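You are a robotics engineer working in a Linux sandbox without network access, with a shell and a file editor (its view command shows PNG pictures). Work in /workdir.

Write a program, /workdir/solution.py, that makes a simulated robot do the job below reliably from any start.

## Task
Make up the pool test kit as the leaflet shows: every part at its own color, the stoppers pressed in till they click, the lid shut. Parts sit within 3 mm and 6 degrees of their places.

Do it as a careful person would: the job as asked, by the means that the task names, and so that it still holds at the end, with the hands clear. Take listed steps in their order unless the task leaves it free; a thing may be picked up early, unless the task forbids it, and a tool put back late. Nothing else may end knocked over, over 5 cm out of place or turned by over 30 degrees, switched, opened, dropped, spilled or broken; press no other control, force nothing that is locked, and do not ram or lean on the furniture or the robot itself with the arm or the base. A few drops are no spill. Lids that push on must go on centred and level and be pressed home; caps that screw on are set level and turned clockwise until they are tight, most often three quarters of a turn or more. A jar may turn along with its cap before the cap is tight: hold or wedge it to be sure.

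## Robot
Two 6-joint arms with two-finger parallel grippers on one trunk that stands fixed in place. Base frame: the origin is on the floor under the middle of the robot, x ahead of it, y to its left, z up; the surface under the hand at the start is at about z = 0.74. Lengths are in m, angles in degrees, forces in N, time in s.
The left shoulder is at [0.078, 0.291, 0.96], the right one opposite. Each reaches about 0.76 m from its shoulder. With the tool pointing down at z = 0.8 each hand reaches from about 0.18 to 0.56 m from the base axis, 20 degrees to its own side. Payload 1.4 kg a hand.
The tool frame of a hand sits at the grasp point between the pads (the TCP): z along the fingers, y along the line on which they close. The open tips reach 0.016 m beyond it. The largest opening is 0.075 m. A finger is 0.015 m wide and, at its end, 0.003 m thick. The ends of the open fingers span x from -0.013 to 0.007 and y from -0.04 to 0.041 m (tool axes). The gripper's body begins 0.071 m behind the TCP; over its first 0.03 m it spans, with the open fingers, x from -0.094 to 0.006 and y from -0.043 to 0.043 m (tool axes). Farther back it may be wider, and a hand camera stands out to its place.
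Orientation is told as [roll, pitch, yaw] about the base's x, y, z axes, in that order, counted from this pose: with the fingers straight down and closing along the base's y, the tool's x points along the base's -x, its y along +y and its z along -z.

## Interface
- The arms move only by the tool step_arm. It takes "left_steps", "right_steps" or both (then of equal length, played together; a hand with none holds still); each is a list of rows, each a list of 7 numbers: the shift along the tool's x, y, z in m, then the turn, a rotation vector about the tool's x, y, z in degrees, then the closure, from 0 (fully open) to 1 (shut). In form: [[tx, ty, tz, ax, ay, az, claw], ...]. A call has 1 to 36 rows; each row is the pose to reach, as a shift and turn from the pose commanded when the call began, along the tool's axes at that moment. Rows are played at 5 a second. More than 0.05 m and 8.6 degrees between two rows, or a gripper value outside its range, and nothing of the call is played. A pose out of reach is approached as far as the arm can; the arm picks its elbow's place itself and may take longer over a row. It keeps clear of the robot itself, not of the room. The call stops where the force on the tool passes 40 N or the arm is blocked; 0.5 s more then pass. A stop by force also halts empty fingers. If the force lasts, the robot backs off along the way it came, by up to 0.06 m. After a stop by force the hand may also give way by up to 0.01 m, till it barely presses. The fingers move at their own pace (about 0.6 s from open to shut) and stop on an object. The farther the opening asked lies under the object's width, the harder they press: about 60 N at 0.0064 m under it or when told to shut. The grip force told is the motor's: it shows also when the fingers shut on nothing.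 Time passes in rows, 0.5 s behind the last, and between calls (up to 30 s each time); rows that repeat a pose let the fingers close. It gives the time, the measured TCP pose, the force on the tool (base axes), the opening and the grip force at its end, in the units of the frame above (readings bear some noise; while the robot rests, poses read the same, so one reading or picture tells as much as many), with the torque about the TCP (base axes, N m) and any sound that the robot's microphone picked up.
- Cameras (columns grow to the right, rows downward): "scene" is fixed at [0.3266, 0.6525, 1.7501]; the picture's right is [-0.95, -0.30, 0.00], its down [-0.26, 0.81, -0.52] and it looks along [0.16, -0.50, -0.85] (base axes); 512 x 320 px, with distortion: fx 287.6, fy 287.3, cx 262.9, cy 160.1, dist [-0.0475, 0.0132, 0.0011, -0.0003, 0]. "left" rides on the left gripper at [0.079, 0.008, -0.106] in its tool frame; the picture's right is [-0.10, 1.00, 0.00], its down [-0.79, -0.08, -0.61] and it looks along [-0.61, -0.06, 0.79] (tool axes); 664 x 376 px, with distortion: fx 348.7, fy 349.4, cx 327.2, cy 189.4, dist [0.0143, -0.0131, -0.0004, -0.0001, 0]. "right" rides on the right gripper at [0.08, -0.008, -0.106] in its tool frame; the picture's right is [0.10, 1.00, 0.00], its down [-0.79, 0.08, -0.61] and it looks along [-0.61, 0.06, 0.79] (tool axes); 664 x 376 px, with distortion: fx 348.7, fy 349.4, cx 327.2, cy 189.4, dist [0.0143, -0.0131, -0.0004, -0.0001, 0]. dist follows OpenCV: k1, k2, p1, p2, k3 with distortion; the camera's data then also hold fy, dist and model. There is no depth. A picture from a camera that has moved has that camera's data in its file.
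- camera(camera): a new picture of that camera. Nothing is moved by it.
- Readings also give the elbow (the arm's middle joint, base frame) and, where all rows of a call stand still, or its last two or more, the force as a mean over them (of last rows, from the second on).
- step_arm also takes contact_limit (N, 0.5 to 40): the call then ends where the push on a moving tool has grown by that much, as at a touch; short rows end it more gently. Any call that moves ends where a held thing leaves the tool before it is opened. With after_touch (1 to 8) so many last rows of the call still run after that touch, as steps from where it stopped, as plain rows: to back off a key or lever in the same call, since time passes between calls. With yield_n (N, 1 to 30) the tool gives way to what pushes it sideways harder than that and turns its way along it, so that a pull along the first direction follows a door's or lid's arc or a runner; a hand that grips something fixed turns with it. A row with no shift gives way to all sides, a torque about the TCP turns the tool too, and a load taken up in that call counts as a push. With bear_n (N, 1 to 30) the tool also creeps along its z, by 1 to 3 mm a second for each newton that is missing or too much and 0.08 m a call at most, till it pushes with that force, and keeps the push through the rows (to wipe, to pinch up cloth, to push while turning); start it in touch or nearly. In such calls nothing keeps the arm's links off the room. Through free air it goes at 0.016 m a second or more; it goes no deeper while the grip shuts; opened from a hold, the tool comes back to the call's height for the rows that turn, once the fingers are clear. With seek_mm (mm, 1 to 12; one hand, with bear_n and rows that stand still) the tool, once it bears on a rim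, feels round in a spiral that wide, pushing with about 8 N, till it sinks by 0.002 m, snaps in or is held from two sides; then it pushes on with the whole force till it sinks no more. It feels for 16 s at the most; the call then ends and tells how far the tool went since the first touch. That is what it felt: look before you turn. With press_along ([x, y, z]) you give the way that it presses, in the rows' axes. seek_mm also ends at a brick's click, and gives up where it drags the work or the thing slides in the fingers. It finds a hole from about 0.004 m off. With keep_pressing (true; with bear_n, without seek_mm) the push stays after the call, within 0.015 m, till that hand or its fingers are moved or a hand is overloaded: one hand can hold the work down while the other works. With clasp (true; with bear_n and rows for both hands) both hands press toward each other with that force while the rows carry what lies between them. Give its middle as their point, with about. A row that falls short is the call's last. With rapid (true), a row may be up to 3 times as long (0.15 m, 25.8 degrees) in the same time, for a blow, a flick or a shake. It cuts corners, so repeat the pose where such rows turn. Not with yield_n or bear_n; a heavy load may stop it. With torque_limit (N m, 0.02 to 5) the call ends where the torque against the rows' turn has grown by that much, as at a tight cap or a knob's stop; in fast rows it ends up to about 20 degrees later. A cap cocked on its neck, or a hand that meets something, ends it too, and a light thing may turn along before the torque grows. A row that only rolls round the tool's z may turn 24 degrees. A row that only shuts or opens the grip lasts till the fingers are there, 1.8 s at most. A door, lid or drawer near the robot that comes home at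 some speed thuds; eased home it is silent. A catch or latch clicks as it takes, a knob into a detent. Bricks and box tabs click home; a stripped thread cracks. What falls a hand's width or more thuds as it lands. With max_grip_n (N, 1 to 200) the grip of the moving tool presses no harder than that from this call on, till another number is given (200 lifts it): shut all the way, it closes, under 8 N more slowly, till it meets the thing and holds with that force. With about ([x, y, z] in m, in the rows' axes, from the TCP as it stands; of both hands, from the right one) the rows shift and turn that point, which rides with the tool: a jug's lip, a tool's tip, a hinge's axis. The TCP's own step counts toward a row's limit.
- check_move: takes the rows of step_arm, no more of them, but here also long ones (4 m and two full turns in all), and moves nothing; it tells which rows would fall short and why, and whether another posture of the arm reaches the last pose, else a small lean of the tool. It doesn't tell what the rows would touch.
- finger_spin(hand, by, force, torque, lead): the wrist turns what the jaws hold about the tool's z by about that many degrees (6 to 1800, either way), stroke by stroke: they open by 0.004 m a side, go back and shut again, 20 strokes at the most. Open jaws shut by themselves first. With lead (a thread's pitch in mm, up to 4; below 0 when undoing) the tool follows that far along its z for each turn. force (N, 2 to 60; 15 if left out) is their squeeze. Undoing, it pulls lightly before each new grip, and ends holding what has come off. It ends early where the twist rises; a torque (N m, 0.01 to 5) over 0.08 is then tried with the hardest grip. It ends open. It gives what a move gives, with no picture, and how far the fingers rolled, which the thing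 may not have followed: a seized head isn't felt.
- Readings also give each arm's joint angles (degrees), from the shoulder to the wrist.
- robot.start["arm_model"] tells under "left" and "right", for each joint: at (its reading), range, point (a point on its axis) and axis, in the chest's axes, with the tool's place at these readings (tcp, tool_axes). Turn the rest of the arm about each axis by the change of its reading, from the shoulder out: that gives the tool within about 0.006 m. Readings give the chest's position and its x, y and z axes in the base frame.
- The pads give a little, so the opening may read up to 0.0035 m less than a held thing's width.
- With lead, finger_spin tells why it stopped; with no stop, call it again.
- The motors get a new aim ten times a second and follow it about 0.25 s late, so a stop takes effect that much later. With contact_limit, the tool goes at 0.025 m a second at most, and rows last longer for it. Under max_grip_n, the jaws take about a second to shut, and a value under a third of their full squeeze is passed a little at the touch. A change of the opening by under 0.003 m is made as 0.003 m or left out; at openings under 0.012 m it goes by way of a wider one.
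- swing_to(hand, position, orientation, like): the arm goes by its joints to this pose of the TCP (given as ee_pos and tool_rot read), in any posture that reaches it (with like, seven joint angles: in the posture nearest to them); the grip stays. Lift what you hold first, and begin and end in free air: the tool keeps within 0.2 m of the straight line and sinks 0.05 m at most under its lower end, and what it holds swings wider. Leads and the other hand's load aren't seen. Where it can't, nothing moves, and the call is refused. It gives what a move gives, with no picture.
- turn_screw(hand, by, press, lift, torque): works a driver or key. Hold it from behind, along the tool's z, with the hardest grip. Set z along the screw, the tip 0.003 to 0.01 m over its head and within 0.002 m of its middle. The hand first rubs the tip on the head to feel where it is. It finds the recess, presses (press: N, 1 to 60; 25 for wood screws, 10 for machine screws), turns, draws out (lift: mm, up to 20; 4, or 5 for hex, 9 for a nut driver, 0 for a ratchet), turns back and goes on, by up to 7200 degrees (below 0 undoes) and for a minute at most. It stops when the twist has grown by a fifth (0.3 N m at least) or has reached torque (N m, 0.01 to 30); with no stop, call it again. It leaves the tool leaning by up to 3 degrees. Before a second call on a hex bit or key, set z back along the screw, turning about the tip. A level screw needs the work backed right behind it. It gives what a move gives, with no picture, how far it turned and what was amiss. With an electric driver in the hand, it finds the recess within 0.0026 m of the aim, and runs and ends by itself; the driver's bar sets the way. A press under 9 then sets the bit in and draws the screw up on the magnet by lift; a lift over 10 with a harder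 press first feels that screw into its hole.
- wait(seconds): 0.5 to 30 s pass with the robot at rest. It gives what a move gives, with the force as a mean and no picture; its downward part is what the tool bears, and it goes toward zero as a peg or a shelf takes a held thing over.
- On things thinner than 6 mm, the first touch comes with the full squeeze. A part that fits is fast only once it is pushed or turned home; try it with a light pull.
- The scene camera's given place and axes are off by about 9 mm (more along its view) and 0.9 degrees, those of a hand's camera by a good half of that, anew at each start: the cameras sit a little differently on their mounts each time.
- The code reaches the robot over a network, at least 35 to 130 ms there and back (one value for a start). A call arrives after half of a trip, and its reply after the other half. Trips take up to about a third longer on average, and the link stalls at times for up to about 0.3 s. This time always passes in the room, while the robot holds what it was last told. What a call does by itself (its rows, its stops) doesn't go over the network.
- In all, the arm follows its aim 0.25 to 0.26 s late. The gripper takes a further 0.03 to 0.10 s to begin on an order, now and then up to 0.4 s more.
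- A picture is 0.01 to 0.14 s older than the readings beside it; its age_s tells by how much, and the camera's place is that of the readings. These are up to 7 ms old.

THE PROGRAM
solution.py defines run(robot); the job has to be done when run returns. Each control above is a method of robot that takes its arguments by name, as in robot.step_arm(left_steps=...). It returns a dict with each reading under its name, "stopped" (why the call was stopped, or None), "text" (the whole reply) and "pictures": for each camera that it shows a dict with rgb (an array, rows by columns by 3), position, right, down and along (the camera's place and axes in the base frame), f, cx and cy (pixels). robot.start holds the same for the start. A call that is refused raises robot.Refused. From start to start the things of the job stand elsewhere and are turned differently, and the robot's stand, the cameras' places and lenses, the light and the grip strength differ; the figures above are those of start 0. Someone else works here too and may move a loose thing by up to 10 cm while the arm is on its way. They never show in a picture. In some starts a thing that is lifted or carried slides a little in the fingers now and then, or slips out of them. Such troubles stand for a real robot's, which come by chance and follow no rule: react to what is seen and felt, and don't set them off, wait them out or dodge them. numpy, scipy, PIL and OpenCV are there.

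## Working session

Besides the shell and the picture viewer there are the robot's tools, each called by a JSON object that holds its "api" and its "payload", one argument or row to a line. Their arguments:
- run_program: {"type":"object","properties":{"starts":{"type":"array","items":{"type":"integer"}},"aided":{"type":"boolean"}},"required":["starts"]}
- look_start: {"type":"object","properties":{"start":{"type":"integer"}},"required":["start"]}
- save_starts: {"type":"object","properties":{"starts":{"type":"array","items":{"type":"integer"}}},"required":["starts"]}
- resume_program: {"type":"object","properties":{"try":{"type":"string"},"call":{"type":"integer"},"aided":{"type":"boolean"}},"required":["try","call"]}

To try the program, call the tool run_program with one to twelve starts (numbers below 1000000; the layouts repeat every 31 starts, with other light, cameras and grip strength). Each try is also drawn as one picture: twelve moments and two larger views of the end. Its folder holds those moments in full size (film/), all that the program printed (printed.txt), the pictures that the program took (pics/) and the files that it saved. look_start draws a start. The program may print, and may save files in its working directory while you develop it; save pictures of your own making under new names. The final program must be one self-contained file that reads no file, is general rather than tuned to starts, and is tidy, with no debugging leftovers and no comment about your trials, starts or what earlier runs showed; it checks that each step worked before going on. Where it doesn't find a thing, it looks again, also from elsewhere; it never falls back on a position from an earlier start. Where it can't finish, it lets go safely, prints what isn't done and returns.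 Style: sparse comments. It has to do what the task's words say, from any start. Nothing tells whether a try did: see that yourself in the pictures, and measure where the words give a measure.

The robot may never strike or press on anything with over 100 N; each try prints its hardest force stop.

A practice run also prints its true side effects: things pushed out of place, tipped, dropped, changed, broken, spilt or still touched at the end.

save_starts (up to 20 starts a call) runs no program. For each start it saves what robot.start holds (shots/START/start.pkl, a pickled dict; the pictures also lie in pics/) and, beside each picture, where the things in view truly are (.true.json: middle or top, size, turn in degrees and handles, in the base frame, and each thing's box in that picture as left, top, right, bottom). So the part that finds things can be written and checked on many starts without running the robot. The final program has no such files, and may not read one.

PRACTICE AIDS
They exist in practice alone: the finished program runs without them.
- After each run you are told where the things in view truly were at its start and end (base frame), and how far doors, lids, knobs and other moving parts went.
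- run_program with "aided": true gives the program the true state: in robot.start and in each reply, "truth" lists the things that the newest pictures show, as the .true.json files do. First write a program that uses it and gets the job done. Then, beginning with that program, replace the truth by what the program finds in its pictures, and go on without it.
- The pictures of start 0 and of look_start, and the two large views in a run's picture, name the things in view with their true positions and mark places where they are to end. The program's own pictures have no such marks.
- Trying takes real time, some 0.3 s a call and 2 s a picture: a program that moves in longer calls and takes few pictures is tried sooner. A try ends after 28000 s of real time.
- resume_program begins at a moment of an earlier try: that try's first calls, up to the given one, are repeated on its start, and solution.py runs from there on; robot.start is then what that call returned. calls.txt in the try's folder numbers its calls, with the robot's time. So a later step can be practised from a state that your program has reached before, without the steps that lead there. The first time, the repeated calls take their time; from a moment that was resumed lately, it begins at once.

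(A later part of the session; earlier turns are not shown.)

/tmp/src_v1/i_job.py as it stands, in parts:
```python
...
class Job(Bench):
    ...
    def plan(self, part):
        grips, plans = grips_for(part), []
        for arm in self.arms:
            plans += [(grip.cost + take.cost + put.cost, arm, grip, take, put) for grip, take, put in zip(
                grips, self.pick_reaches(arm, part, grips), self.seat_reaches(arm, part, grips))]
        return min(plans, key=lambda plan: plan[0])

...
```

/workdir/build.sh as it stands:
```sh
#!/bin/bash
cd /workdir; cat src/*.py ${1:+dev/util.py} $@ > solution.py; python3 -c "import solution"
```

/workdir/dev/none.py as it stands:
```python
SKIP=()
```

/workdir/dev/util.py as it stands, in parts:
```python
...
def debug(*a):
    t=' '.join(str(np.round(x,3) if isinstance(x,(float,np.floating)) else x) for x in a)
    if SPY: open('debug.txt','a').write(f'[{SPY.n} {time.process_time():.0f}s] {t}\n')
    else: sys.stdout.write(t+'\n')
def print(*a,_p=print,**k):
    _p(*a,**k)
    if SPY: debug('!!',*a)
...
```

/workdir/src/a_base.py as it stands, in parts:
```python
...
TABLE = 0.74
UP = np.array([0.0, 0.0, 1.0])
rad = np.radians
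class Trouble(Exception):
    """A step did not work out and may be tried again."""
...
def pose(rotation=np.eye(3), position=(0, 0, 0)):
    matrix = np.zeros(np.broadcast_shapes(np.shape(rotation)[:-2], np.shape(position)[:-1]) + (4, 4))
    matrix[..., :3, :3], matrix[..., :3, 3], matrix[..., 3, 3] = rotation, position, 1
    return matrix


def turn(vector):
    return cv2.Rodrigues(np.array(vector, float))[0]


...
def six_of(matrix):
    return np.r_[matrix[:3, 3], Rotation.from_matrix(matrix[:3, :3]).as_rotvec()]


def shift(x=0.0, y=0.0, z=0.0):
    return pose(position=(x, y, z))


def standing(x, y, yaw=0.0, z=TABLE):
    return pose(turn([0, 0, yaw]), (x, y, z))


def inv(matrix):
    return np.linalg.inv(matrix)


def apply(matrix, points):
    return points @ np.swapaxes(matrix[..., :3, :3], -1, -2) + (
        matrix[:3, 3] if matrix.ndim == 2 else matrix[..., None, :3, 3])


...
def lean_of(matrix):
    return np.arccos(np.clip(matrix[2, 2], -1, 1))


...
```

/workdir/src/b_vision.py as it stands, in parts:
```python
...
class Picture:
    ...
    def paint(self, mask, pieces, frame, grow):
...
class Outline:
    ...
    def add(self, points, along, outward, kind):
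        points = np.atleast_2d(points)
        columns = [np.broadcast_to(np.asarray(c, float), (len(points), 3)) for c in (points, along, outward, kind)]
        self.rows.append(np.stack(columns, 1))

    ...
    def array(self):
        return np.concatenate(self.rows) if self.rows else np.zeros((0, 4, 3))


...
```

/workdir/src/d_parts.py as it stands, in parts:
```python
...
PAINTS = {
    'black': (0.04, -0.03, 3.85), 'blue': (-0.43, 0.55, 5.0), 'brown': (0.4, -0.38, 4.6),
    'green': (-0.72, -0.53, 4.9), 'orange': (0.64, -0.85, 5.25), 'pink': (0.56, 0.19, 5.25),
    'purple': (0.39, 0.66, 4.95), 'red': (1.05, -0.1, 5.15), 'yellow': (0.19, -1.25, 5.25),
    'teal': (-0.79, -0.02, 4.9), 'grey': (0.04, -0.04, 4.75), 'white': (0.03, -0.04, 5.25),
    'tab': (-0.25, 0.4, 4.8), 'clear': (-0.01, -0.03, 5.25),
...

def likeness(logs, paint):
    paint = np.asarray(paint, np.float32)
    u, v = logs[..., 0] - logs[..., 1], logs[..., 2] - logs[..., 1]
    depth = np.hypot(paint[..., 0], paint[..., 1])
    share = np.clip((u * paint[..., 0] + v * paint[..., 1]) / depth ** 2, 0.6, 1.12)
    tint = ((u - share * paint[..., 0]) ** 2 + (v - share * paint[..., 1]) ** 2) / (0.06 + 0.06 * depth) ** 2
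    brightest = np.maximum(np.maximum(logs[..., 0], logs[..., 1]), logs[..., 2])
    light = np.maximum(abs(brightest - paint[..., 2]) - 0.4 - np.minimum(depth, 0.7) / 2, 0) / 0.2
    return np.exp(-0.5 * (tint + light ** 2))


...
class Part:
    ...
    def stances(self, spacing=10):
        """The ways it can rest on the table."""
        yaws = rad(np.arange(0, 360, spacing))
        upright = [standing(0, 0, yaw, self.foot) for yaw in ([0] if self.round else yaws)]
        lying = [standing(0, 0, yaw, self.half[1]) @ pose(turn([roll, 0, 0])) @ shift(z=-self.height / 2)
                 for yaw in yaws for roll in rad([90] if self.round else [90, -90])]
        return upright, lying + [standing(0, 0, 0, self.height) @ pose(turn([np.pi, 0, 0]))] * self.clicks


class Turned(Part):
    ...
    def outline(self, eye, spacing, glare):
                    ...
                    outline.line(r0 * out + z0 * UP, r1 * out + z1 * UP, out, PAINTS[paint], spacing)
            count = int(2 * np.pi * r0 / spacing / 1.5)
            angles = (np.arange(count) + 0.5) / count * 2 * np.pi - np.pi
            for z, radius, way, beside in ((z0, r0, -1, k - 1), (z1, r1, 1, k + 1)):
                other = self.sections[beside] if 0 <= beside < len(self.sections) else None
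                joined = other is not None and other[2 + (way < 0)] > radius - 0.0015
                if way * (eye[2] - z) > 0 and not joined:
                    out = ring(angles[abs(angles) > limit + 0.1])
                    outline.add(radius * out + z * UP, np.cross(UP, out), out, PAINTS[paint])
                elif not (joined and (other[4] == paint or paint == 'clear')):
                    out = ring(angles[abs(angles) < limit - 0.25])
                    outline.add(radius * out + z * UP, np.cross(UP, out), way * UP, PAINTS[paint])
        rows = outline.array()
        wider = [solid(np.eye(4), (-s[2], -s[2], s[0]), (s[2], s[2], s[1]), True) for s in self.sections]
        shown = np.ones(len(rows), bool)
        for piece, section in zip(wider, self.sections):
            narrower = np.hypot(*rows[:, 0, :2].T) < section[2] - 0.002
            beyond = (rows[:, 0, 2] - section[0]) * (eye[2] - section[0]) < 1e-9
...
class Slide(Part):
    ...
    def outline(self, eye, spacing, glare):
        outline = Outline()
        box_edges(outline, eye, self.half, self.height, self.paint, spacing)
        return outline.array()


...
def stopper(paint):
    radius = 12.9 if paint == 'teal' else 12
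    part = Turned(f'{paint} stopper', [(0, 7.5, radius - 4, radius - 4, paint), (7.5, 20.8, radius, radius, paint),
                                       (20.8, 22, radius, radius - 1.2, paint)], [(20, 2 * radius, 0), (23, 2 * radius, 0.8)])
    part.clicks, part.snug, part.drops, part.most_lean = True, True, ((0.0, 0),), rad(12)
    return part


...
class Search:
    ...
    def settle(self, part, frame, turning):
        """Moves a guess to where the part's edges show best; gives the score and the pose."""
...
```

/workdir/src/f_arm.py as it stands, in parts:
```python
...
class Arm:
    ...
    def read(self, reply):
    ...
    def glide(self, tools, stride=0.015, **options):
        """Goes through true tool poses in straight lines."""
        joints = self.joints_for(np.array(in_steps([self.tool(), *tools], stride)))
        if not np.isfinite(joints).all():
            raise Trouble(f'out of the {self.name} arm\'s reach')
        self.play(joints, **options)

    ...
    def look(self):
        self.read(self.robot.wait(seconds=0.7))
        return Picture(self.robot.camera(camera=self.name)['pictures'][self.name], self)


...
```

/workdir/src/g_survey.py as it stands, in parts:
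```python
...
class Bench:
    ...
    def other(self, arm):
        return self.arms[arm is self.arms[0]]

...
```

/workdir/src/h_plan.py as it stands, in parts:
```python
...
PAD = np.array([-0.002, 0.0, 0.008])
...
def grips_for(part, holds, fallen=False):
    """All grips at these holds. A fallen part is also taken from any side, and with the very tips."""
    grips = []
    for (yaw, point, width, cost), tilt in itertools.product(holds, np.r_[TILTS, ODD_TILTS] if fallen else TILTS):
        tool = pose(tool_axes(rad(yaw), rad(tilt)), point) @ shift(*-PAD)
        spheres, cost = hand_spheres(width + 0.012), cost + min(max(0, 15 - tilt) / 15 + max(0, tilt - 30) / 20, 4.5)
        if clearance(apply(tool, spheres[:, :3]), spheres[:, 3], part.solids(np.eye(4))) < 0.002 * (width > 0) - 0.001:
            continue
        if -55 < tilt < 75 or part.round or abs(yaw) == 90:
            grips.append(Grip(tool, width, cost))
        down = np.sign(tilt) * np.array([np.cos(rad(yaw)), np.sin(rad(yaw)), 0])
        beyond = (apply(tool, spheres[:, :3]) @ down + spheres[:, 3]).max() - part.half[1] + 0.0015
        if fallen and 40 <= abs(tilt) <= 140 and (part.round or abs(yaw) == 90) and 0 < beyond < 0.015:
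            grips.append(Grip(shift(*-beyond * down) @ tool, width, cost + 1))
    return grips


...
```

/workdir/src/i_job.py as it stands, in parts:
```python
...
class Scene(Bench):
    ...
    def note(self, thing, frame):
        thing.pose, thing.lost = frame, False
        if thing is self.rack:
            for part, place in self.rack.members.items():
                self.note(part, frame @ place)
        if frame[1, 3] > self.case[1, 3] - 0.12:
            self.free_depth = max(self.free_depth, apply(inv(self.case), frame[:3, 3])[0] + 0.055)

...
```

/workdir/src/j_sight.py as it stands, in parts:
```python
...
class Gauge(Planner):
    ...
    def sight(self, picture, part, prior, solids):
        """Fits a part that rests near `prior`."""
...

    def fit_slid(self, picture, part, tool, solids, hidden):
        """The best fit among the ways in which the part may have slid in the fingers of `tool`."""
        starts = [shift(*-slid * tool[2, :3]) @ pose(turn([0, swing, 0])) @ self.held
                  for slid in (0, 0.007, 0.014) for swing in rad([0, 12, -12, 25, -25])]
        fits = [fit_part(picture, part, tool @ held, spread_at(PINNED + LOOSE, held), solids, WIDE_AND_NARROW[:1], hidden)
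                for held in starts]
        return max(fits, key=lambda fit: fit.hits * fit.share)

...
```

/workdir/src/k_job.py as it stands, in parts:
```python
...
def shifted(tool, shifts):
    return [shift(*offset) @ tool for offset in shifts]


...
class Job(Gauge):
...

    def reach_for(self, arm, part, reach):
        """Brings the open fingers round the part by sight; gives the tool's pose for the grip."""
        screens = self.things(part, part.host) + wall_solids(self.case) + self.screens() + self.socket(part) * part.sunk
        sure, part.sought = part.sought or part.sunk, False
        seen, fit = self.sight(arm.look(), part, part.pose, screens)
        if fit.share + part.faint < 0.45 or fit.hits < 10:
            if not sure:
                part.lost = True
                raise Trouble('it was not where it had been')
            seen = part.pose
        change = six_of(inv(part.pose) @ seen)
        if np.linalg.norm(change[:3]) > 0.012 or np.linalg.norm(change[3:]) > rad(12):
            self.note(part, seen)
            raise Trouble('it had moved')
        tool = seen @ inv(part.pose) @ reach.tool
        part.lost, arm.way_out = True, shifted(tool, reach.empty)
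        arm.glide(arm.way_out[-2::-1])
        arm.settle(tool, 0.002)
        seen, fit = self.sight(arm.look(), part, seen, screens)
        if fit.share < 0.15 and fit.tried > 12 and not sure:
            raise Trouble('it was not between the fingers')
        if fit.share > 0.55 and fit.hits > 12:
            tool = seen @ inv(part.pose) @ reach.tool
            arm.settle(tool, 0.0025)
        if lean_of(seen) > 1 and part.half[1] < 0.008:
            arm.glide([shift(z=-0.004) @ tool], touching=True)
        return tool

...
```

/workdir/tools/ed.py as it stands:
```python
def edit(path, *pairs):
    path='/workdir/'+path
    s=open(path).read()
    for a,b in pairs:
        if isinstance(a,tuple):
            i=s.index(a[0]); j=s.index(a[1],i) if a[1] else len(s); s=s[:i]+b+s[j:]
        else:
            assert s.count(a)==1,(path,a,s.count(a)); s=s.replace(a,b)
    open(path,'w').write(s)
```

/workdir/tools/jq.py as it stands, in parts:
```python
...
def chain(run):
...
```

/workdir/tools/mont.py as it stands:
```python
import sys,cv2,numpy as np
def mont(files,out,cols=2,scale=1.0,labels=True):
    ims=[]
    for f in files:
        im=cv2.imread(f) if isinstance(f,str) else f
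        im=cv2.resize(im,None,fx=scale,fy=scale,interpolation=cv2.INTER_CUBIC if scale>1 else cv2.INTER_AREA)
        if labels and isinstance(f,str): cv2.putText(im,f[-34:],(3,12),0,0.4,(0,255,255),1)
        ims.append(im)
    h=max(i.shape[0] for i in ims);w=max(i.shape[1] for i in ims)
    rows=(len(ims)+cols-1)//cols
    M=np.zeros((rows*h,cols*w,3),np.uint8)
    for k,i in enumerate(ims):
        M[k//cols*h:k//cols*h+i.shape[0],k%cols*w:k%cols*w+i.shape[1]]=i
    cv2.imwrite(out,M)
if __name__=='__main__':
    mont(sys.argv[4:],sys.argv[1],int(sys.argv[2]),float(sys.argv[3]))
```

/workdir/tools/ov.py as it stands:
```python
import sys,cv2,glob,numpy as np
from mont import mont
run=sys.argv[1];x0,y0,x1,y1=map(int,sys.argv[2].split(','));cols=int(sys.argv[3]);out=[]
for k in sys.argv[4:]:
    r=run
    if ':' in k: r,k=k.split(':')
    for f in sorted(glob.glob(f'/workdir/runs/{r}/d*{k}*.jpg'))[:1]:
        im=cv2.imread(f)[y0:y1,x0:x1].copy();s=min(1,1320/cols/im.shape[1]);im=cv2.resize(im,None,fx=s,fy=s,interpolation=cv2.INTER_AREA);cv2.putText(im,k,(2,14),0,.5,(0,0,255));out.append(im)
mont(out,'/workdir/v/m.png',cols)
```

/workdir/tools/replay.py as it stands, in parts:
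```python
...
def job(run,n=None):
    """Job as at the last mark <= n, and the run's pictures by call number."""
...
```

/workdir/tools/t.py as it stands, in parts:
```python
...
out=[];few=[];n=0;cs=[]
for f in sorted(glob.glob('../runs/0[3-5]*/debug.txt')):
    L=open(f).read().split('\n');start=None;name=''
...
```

```bash
cd /workdir && grep -H " led \|released\| tab " runs/05[01]*/debug.txt runs/035*/debug.txt | sed -E 's/runs\///; s/\/debug.txt//; s/\[ +/[/g; s/ +/ /g' | cut -c1-130 | grep -v "raised" | tail -60
```

```text
050_start10:[256 65s] released 
050_start10:[637 130s] tab 0.05 23
050_start10:[639 130s] led 0.05 [-1.43 -0.24 -1.26] [-0.2 -0.5 -0.5] {}
050_start10:[641 130s] released thud
050_start10:[646 131s] tab 0.0 0.917 66 [0.84 -3.38 -2.51 -7.67 -3.75 -3.61] true [0.441, -0.142, 0.79] tilt 0 z [0.744, 0.836]
050_start4:[689 141s] tab 0.05 23
050_start4:[691 141s] led 0.05 [1.08 0.54 1.02] [0.7 0. 0.7] {'heard': 'thud'}
050_start4:[693 141s] released thud
050_start4:[698 141s] tab 0.0 0.708 51 [2.79 2.03 2.36 9.42 -1.49 -3.43] true [0.491, -0.09, 0.79] tilt 0 z [0.744, 0.836]
050_start5:[401 89s] tab 0.05 18
050_start5:[403 89s] led 0.05 [0.44 2.12 0.11] [-0.2 0. 1.3] {}
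050_start5:[417 90s] released 
050_start5:[643 126s] tab 0.05 23
050_start5:[645 126s] led 0.05 [-0.51 -1.68 1.45] [0. 0. 0.4] {}
050_start5:[647 126s] released 
050_start5:[652 126s] tab 0.0 0.931 67 [0.69 -0.79 -2.38 5.5 -0.1 -2.76] true [0.441, -0.141, 0.79] tilt 0 z [0.744, 0.836]
051_start15:[616 148s] tab 0.05 24
051_start15:[618 148s] led 0.05 [1.14 -0.22 -4.64] [-2. -1.7 6.1] {}
051_start15:[620 148s] released 
051_start15:[625 148s] tab 0.0 0.915 65 [-1.1 -1.69 -1.45 6.84 -1.72 -4.24] true [0.49, -0.14, 0.79] tilt 0 z [0.744, 0.836]
051_start16:[689 301s] tab 0.05 24
051_start16:[691 301s] led 0.05 [-2.46 -1.7 -6.14] [-1.5 -1. 5.9] {}
051_start16:[693 301s] released 
051_start16:[698 301s] tab 0.0 0.875 63 [-1.78 -2.39 -2.68 -10.37 -0.95 -9.02] true [0.438, -0.141, 0.79] tilt 0 z [0.744, 0.836]
051_start17:[625 307s] tab 0.0 18
051_start17:[638 356s] tab 0.05 18
051_start17:[640 356s] led 0.05 [-2.65 1.95 -2.49] [-0.2 -1.5 1.4] {}
051_start17:[647 359s] released 
051_start17:[672 415s] tab 0.05 18
051_start17:[674 415s] led 0.05 [-0.15 1.47 1.17] [0. 0.1 -0.1] {}
051_start17:[688 422s] released 
051_start18:[648 243s] tab 0.05 21
051_start18:[650 243s] led 0.05 [-3.68 0.41 -1.33] [0.1 0.8 0.1] {}
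051_start18:[652 243s] released 
051_start18:[657 244s] tab 0.0 0.931 67 [-0.4 -1.29 -2. 5.51 -0.17 -2.76] true [0.389, 0.009, 0.79] tilt 0 z [0.744, 0.836]
035_start1:[633 146s] tab 0.05 23
035_start1:[635 146s] led 0.05 [0.09 -1.46 0.95] [0.3 1.6 0.4] {}
035_start1:[637 146s] released 
035_start1:[642 146s] tab 0.0 0.736 53 [0.03 -1.87 -1.3 -3.59 -0.19 -4.85] true [0.441, -0.191, 0.79] tilt 0 z [0.744, 0.836]
035_start11:[458 94s] tab 0.05 18
035_start11:[460 94s] led 0.05 [0. 1.24 -0.98] [1.3 -2.6 0.2] {}
035_start11:[475 94s] released 
035_start11:[636 122s] tab 0.05 23
035_start11:[638 122s] led 0.05 [-0.41 -1.63 0.67] [1.4 -0.4 0.6] {}
035_start11:[640 122s] released thud
035_start11:[645 122s] tab 0.0 0.958 69 [-0.02 -0.9 -1.43 3.33 0.17 -3.49] true [0.491, -0.191, 0.79] tilt 0 z [0.744, 0.836]
035_start2:[521 103s] tab 0.05 18
035_start2:[523 103s] led 0.05 [2.85 -1.07 1.23] [-1.8 1. 2.5] {}
035_start2:[537 103s] released 
035_start2:[718 126s] tab 0.05 23
035_start2:[720 126s] led 0.05 [1.3 -1.97 -0.29] [-0.3 1.9 2.6] {'heard': 'thud'}
035_start2:[722 126s] released thud
035_start2:[727 126s] tab 0.0 0.889 64 [1.64 -0.83 -1.76 5.23 0.48 -1.49] true [0.441, -0.039, 0.79] tilt 0 z [0.744, 0.836]
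035_start7:[97 44s] tab 0.05 18
035_start7:[99 44s] led 0.05 [-1.95 -1.04 -1.94] [1.8 -0.1 -0.9] {}
035_start7:[114 45s] released 
035_start7:[659 131s] tab 0.05 21
035_start7:[661 131s] led 0.05 [-1.22 0.54 0.44] [-0.8 -2.7 -1.8] {}
035_start7:[663 131s] released thud
035_start7:[668 131s] tab 0.0 0.903 65 [-0.1 -3.18 -2.14 -5. -0.54 3.89] true [0.391, -0.14, 0.79] tilt 0 z [0.744, 0.836]
```

```bash
cd /workdir/tools; cat > t.py <<'EOF'
import re,glob,numpy as np
for f in sorted(glob.glob('../runs/03[45]*/debug.txt')+glob.glob('../runs/05[012]*/debug.txt')):
    L=open(f).read().split('\n');o=[]
    for i,l in enumerate(L):
        if 'stopper' in l and ' lid ' in l and ' tilt ' in l:
            o.append(l.split('] ')[1][0]+':'+'/'.join(f"{float(x.split()[3]):.2f}({x.split()[4]})@{x.split()[0][1:]}" for x in L[i+1:i+3] if ' seen ' in x))
    print(f.split('/')[2],*o[:5])
EOF
python3 t.py | cut -c1-200
```

```text
034_start0 t:0.87(26)@399/0.65(28)@403 y:0.94(29)@559/0.53(21)@562 r:1.00(25)@598/0.84(31)@602
034_start11 t:1.00(27)@432/0.90(27)@435
034_start12 t:0.96(26)@401/0.69(27)@404 y:1.00(25)@521/0.57(21)@524 r:0.92(22)@552/0.67(24)@555
034_start14 t:1.00(28)@411/0.51(20)@414 y:0.96(23)@748/0.59(22)@751 r:0.85(29)@781/0.57(23)@784
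034_start7
034_start9 t:0.00(0)@456 t:0.00(0)@479/0.00(0)@482 y:0.96(22)@619/0.71(22)@622 r:0.92(23)@649/0.83(29)@652
035_start1 t:0.93(25)@406/0.49(19)@409 y:0.92(23)@527/0.62(23)@530 r:1.00(24)@558/0.58(21)@561
035_start11 t:1.00(27)@395/0.72(28)@398 y:1.00(24)@562/0.57(20)@565 r:0.96(23)@593/0.89(31)@596
035_start2 t:1.00(27)@461/0.54(21)@465 y:0.92(23)@639/0.57(20)@642 r:0.86(32)@672/0.60(24)@675
035_start7 t:0.95(18)@442/0.95(20)@445 y:1.00(21)@587/0.92(23)@590 r:0.96(23)@618/0.75(27)@621
050_start10 t:1.00(26)@437/0.90(34)@440 y:0.96(23)@563/0.61(20)@566 r:1.00(24)@594/0.59(20)@597
050_start4 t:1.00(27)@459/0.51(20)@462 y:1.00(24)@589/0.57(21)@592 r:0.88(28)@621/0.53(21)@624
050_start5 t:0.89(24)@436/0.85(33)@439 y:0.96(23)@569/0.78(28)@572 r:1.00(24)@600/0.79(27)@603
051_start15 t:1.00(37)@415/0.74(32)@419 y:1.00(25)@539/0.54(20)@542 r:0.92(23)@571/0.83(30)@574
051_start16 t:0.93(25)@430/0.45(18)@433 y:0.88(22)@614/0.54(20)@619 r:0.92(23)@647/0.81(29)@650
051_start17 t:0.92(24)@405/0.80(32)@408 t:0.93(26)@432/0.52(22)@435 t:0.97(37)@459/0.82(37)@462 t:0.86(24)@487/0.60(26)@490 t:0.35(8)@515/0.26(13)@518
051_start18 t:1.00(27)@407/0.87(33)@410 y:0.96(23)@552/0.82(28)@555 r:0.92(24)@585/0.00(0)@588 r:0.96(24)@610/0.83(30)@613
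051_start19 t:0.93(25)@416/0.00(0)@419 t:0.89(25)@440/0.61(24)@443
052_start17 t:0.96(25)@406/0.62(25)@410 y:0.96(22)@594/0.62(21)@597 r:0.96(22)@625/0.79(27)@628
052_start19 t:0.86(31)@486/0.56(25)@489 y:0.88(22)@630/0.58(21)@633 r:0.96(24)@664/0.84(31)@667
```

```bash
cd /workdir/tools; rm -f ../v/m.png; python3 ov.py 052_start19 450,200,900,560 3 0633_see 0667_see 0489_see 051_start18:0588_see 051_start19:0419_see 050_start4:0592_see; grep -h "^\[58[58] \|^\[41[69] " ../runs/051_start1[89]/debug.txt | grep seen
```

```text
[585 226s]  seen 0.923 24 [ 2.42 -0.78 -0.06  0.36 -0.11 -0.01]
[588 226s]  seen 0.0 0 [ 0.  0.  0. -0.  0. -0.]
[416 109s]  seen 0.926 25 [ 2.49  1.7   0.27  0.12 -0.07  0.01]
[419 109s]  seen 0.0 0 [ 0.  0.  0. -0.  0.  0.]
```

View /workdir/v/m.png

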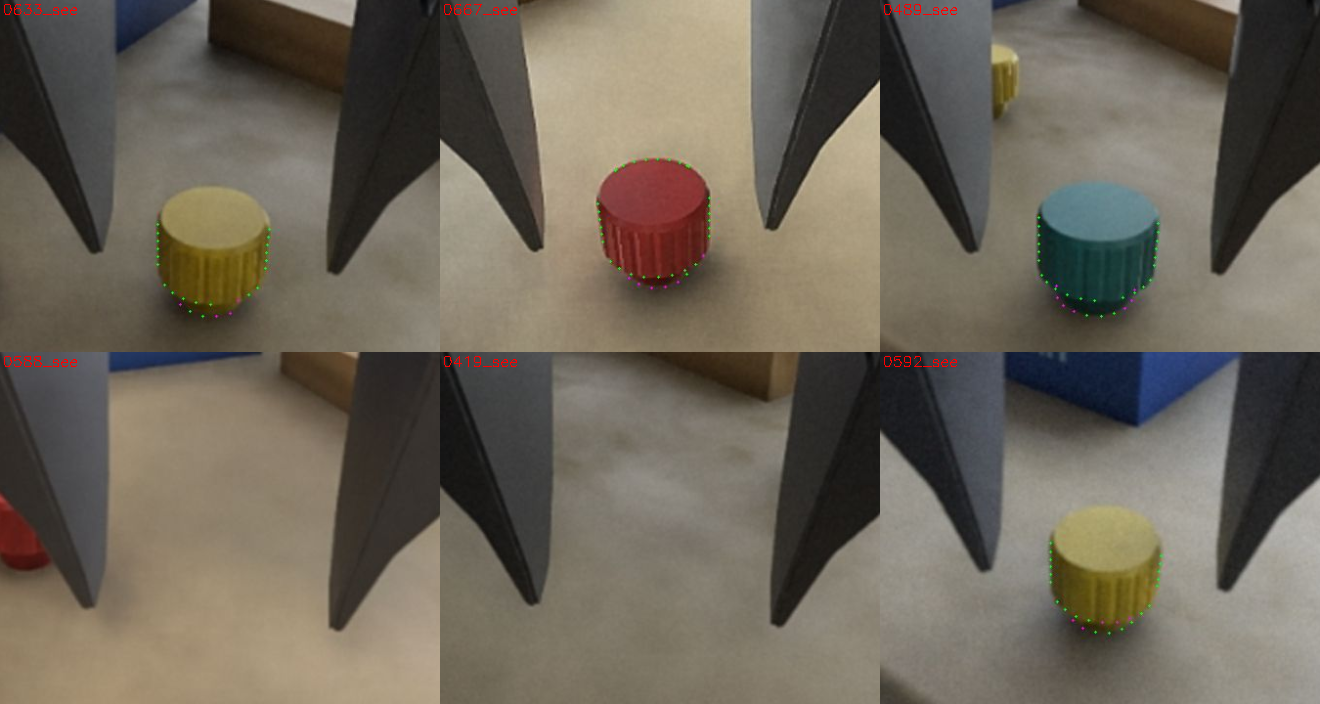

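```bash
cd /workdir/tools; cat > s1.py <<'EOF'
from replay import *
import re
S.debug=lambda*a:None
def stances(p):
    up,ly=p.stances(20)
    t=[standing(0,0,y,0.0125)@pose(turn([rad(60),0,0]))@shift(z=-p.height/2) for y in rad(np.arange(0,360,20))]
    return up+ly+t
for run in sys.argv[1:]:
    j,pics,L=job(run,0);lines=open(f'../runs/{run}/debug.txt').read().split('\n')
    for i,l in enumerate(lines):
        if 'stopper' in l and ' lid ' in l and ' tilt ' in l and ' seen ' in lines[i+2]:
            name=' '.join(l.split('] ')[1].split()[:2]);n=int(lines[i+2].split()[0][1:]);P=pics[n];p=j.parts[name]
            c=apply(P.tool,PAD);t=time.time();res=[]
            for st in stances(p):
                f,fit=j.sight(P,p,shift(*c[:2],TABLE)@st,[]);res.append((fit.hits*fit.share,fit.share,round(np.degrees(lean_of(st)))))
            best={a:max(r for r in res if r[2]==a) for a in(0,60,90,180)}
            print(run,n,name[0],' '.join(f'{a}:{b[0]:.0f}({b[1]:.2f})' for a,b in best.items()),f'{time.time()-t:.1f}s')
EOF
python3 s1.py 053_start19 052_start19 052_start17 050_start4 051_start16 051_start17 2>&1 | cut -c1-150
```

```text
053_start19 221 t 0:14(0.56) 60:8(0.42) 90:17(0.64) 180:7(0.38) 2.3s
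053_start19 257 t 0:6(0.38) 60:8(0.83) 90:9(0.47) 180:11(0.49) 2.3s
053_start19 294 t 0:12(0.51) 60:11(0.47) 90:13(0.70) 180:20(0.66) 1.8s
053_start19 640 y 0:13(0.61) 60:7(0.41) 90:13(0.58) 180:4(0.32) 1.5s
053_start19 688 y 0:6(0.42) 60:17(0.69) 90:13(0.51) 180:3(0.29) 1.5s
053_start19 711 y 0:0(0.00) 60:4(0.33) 90:7(0.44) 180:3(0.23) 1.5s
053_start19 771 r 0:26(0.84) 60:14(0.53) 90:14(0.61) 180:7(0.42) 1.6s
052_start19 489 t 0:14(0.56) 60:7(0.39) 90:15(0.60) 180:5(0.32) 1.8s
052_start19 633 y 0:12(0.58) 60:9(0.46) 90:15(0.63) 180:3(0.29) 1.5s
052_start19 667 r 0:28(0.86) 60:13(0.51) 90:15(0.63) 180:8(0.45) 1.6s
052_start17 410 t 0:18(0.68) 60:10(0.62) 90:12(0.55) 180:8(0.45) 2.0s
052_start17 597 y 0:13(0.62) 60:5(0.48) 90:8(0.47) 180:4(0.32) 1.5s
052_start17 628 r 0:21(0.79) 60:9(0.43) 90:18(0.74) 180:15(0.63) 1.7s
050_start4 462 t 0:11(0.54) 60:6(0.35) 90:12(0.55) 180:5(0.35) 1.4s
050_start4 592 y 0:11(0.54) 60:7(0.55) 90:10(0.50) 180:4(0.32) 1.5s
050_start4 624 r 0:11(0.53) 60:5(0.35) 90:14(0.61) 180:7(0.40) 1.5s
051_start16 433 t 0:9(0.47) 60:7(0.37) 90:13(0.57) 180:4(0.33) 1.4s
051_start16 619 y 0:11(0.54) 60:5(0.48) 90:14(0.61) 180:5(0.37) 1.7s
051_start16 650 r 0:23(0.81) 60:14(0.53) 90:13(0.58) 180:9(0.47) 1.4s
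051_start17 408 t 0:26(0.80) 60:14(0.60) 90:14(0.55) 180:12(0.55) 1.5s
051_start17 435 t 0:13(0.55) 60:7(0.37) 90:16(0.62) 180:7(0.40) 1.4s
051_start17 462 t 0:29(0.80) 60:12(1.00) 90:12(0.71) 180:9(0.43) 1.4s
051_start17 490 t 0:15(0.58) 60:11(0.63) 90:16(0.62) 180:5(0.33) 1.4s
051_start17 518 t 0:4(0.27) 60:7(0.57) 90:4(0.32) 180:8(0.38) 1.4s
051_start17 572 t 0:3(0.25) 60:8(0.71) 90:5(0.34) 180:5(0.31) 1.5s
051_start17 590 t 0:10(0.92) 60:7(0.41) 90:10(0.47) 180:4(0.30) 1.5s
051_start17 804 y 0:18(0.84) 60:17(0.90) 90:17(0.68) 180:15(0.63) 1.4s
051_start17 836 y 0:4(0.35) 60:18(0.62) 90:12(0.56) 180:3(0.29) 1.5s
051_start17 869 y 0:8(0.83) 60:18(0.65) 90:18(0.62) 180:9(0.45) 1.5s
```

```bash
cd /workdir/tools; cat > e.py <<'EOF'
from ed import edit
edit('src/d_parts.py',
("""                    outline.add(radius * out + z * UP, np.cross(UP, out), out, PAINTS[paint])
""","""                    outline.add(radius * out + z * UP, np.cross(UP, out), out, PAINTS[paint] + glare * paling(paint))
"""),
("""def likeness(logs, paint):""","""def paling(paint):
    \"\"\"What the light's sheen on a flat face does to a paint.\"\"\"
    return np.array([-0.45 * PAINTS[paint][0], -0.45 * PAINTS[paint][1], 0.15])


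def likeness(logs, paint):"""),
("    part.clicks, part.snug, part.drops, part.most_lean = True, True, ((0.0, 0),), rad(12)\n",
 "    part.clicks, part.snug, part.drops, part.most_lean, part.glares = True, True, ((0.0, 0),), rad(12), (False, True)\n"))
EOF
python3 e.py; cd ..; ./build.sh dev/none.py; cd tools; python3 s1.py 053_start19 052_start19 052_start17 050_start4 051_start16 051_start17 2>&1 | cut -c1-150
```

```text
053_start19 221 t 0:24(0.73) 60:8(0.42) 90:17(0.64) 180:9(0.43) 4.2s
053_start19 257 t 0:11(0.51) 60:9(0.43) 90:9(0.47) 180:29(0.79) 2.9s
053_start19 294 t 0:12(0.51) 60:11(0.47) 90:13(0.70) 180:22(0.68) 2.9s
053_start19 640 y 0:22(0.78) 60:7(0.41) 90:13(0.58) 180:6(0.39) 3.7s
053_start19 688 y 0:9(0.50) 60:19(0.72) 90:14(0.53) 180:4(0.32) 2.8s
053_start19 711 y 0:0(0.00) 60:6(0.37) 90:8(0.46) 180:3(0.23) 2.9s
053_start19 771 r 0:26(0.84) 60:14(0.53) 90:14(0.61) 180:8(0.45) 3.0s
052_start19 489 t 0:23(0.71) 60:9(0.45) 90:15(0.60) 180:11(0.49) 4.2s
052_start19 633 y 0:19(0.72) 60:9(0.46) 90:15(0.63) 180:5(0.37) 4.3s
052_start19 667 r 0:28(0.86) 60:13(0.51) 90:15(0.63) 180:8(0.45) 4.0s
052_start17 410 t 0:21(0.72) 60:10(0.62) 90:12(0.55) 180:9(0.47) 4.3s
052_start17 597 y 0:17(0.71) 60:5(0.48) 90:8(0.47) 180:14(0.61) 3.2s
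052_start17 628 r 0:21(0.79) 60:9(0.43) 90:18(0.74) 180:15(0.63) 3.0s
050_start4 462 t 0:19(0.69) 60:6(0.35) 90:12(0.55) 180:10(0.50) 4.0s
050_start4 592 y 0:20(0.73) 60:7(0.55) 90:10(0.50) 180:15(0.63) 3.8s
050_start4 624 r 0:21(0.72) 60:5(0.35) 90:14(0.61) 180:20(0.67) 3.8s
051_start16 433 t 0:16(0.62) 60:7(0.44) 90:13(0.57) 180:9(0.44) 2.6s
051_start16 619 y 0:24(0.81) 60:5(0.48) 90:14(0.61) 180:8(0.45) 2.6s
051_start16 650 r 0:23(0.81) 60:14(0.53) 90:14(0.73) 180:9(0.47) 2.5s
051_start17 408 t 0:27(0.82) 60:14(0.60) 90:14(0.55) 180:12(0.55) 2.5s
051_start17 435 t 0:21(0.71) 60:9(0.45) 90:16(0.62) 180:8(0.42) 2.6s
051_start17 462 t 0:29(0.80) 60:12(1.00) 90:12(0.71) 180:9(0.43) 2.6s
051_start17 490 t 0:22(0.72) 60:11(0.63) 90:16(0.62) 180:6(0.38) 2.6s
051_start17 518 t 0:4(0.27) 60:7(0.57) 90:5(0.33) 180:8(0.38) 2.6s
051_start17 572 t 0:4(0.29) 60:8(0.71) 90:5(0.34) 180:8(0.39) 2.6s
051_start17 590 t 0:10(0.92) 60:7(0.41) 90:13(0.53) 180:4(0.30) 2.6s
051_start17 804 y 0:18(0.84) 60:17(0.90) 90:17(0.68) 180:15(0.63) 2.6s
051_start17 836 y 0:6(0.41) 60:22(0.68) 90:13(0.58) 180:4(0.34) 2.7s
051_start17 869 y 0:8(0.83) 60:18(0.65) 90:29(0.80) 180:9(0.45) 2.7s
```

```bash
cd /workdir/tools; cat > e.py <<'EOF'
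from ed import edit
edit('src/d_parts.py',
("""for yaw in yaws for roll in rad([90] if self.round else [90, -90])]""","""for yaw in yaws for roll in rad([90, 60] if self.clicks else [90] if self.round else [90, -90])]"""))
edit('src/h_plan.py',
("""        if fallen and 40 <= abs(tilt) <= 140 and (part.round or abs(yaw) == 90) and 0 < beyond < 0.015:
""","""        across = abs(abs(tilt) - 90) <= 50 if part.round else abs(abs(tilt) - 90) <= 30 and abs(yaw) == 90
        if fallen and across and 0 < beyond < 0.015:
"""))
edit('src/j_sight.py',
("""    def fit_slid(self""","""    def sight_any_way_up(self, picture, part, prior, solids):
        \"\"\"A stopper looks much alike however it rests, so where it fits poorly its other stances are tried.\"\"\"
        seen, fit = self.sight(picture, part, prior, solids)
        if part.clicks and not part.sunk and 0.15 < fit.share < 0.6:
            place = shift(*apply(seen, part.height / 2 * UP)[:2], TABLE)
            others = [self.sight(picture, part, place @ stance, solids) for stance in itertools.chain(*part.stances(20))]
            best = max(others, key=lambda other: other[1].hits * other[1].share)
            if best[1].share > 0.6 and best[1].hits * best[1].share > 1.4 * fit.hits * fit.share:
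                return best
        return seen, fit

    def fit_slid(self"""))
edit('src/k_job.py',
(("        change = six_of(inv(part.pose) @ seen)\n","        if lean_of(seen) > 1"),
'''        tool = self.tool_for(part, seen, reach)
        part.lost, arm.way_out = True, shifted(tool, reach.empty)
        arm.glide(arm.way_out[-2::-1])
        arm.settle(tool, 0.002)
        seen, fit = self.sight_any_way_up(arm.look(), part, seen, screens)
        if fit.share < 0.15 and fit.tried > 12 and not sure:
            raise Trouble('it was not between the fingers')
        if fit.share > 0.55 and fit.hits > 12:
            tool = self.tool_for(part, seen, reach)
            arm.settle(tool, 0.0025)
'''),
("""    def reach_for(self, arm, part, reach):""","""    def tool_for(self, part, seen, reach):
        \"\"\"The planned grip on the part as it is seen, unless that calls for a new plan.\"\"\"
        change = six_of(inv(part.pose) @ seen)
        if np.linalg.norm(change[:3]) > 0.012 or np.linalg.norm(change[3:]) > rad(12):
            self.note(part, seen)
            raise Trouble('it was not as it had been seen')
        return seen @ inv(part.pose) @ reach.tool

    def reach_for(self, arm, part, reach):"""))
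EOF
python3 e.py; cd ..; sed -n '/def tool_for/,/# ---- placing/p' src/k_job.py; grep -h "seen" runs/05[012]*/debug.txt runs/035*/debug.txt | sed -E 's/.*seen [^ ]+ [^ ]+ \[//; s/\]//' | python3 -c "
import sys,numpy as np
A=np.array([[float(x) for x in l.split()] for l in sys.stdin if len(l.split())==6 and l.split()[0][-1].isdigit() or l.split()[0][-1]=='.']);print(len(A),np.sort(np.linalg.norm(A[:,:3],axis=1))[-25:].round(1))"
```

```text
    def tool_for(self, part, seen, reach):
        """The planned grip on the part as it is seen, unless that calls for a new plan."""
        change = six_of(inv(part.pose) @ seen)
        if np.linalg.norm(change[:3]) > 0.012 or np.linalg.norm(change[3:]) > rad(12):
            self.note(part, seen)
            raise Trouble('it was not as it had been seen')
        return seen @ inv(part.pose) @ reach.tool

    def reach_for(self, arm, part, reach):
        """Brings the open fingers round the part by sight; gives the tool's pose for the grip."""
        screens = self.things(part, part.host) + wall_solids(self.case) + self.screens() + self.socket(part) * part.sunk
        sure, part.sought = part.sought or part.sunk, False
        seen, fit = self.sight(arm.look(), part, part.pose, screens)
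        if fit.share + part.faint < 0.45 or fit.hits < 10:
            if not sure:
                part.lost = True
                raise Trouble('it was not where it had been')
            seen = part.pose
        tool = self.tool_for(part, seen, reach)
        part.lost, arm.way_out = True, shifted(tool, reach.empty)
        arm.glide(arm.way_out[-2::-1])
        arm.settle(tool, 0.002)
        seen, fit = self.sight_any_way_up(arm.look(), part, seen, screens)
        if fit.share < 0.15 and fit.tried > 12 and not sure:
            raise Trouble('it was not between the fingers')
        if fit.share > 0.55 and fit.hits > 12:
            tool = self.tool_for(part, seen, reach)
            arm.settle(tool, 0.0025)
        if lean_of(seen) > 1 and part.half[1] < 0.008:
            arm.glide([shift(z=-0.004) @ tool], touching=True)
        return tool

    # ---- placing
543 [4.5 4.5 4.5 4.6 4.7 4.7 4.7 4.8 4.9 5.  5.2 5.2 5.3 5.4 5.8 5.9 6.9 7.1
 7.4 7.6 7.6 7.6 7.7 8.1 8.5]
```

```bash
cd /workdir && sed -i 's/np.linalg.norm(change\[:3\]) > 0.012 or np.linalg.norm(change\[3:\]) > rad(12)/np.linalg.norm(change[:3]) > 0.014 or np.linalg.norm(change[3:]) > rad(12)/' src/k_job.py
./build.sh dev/none.py
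```

```text
(no output)
```

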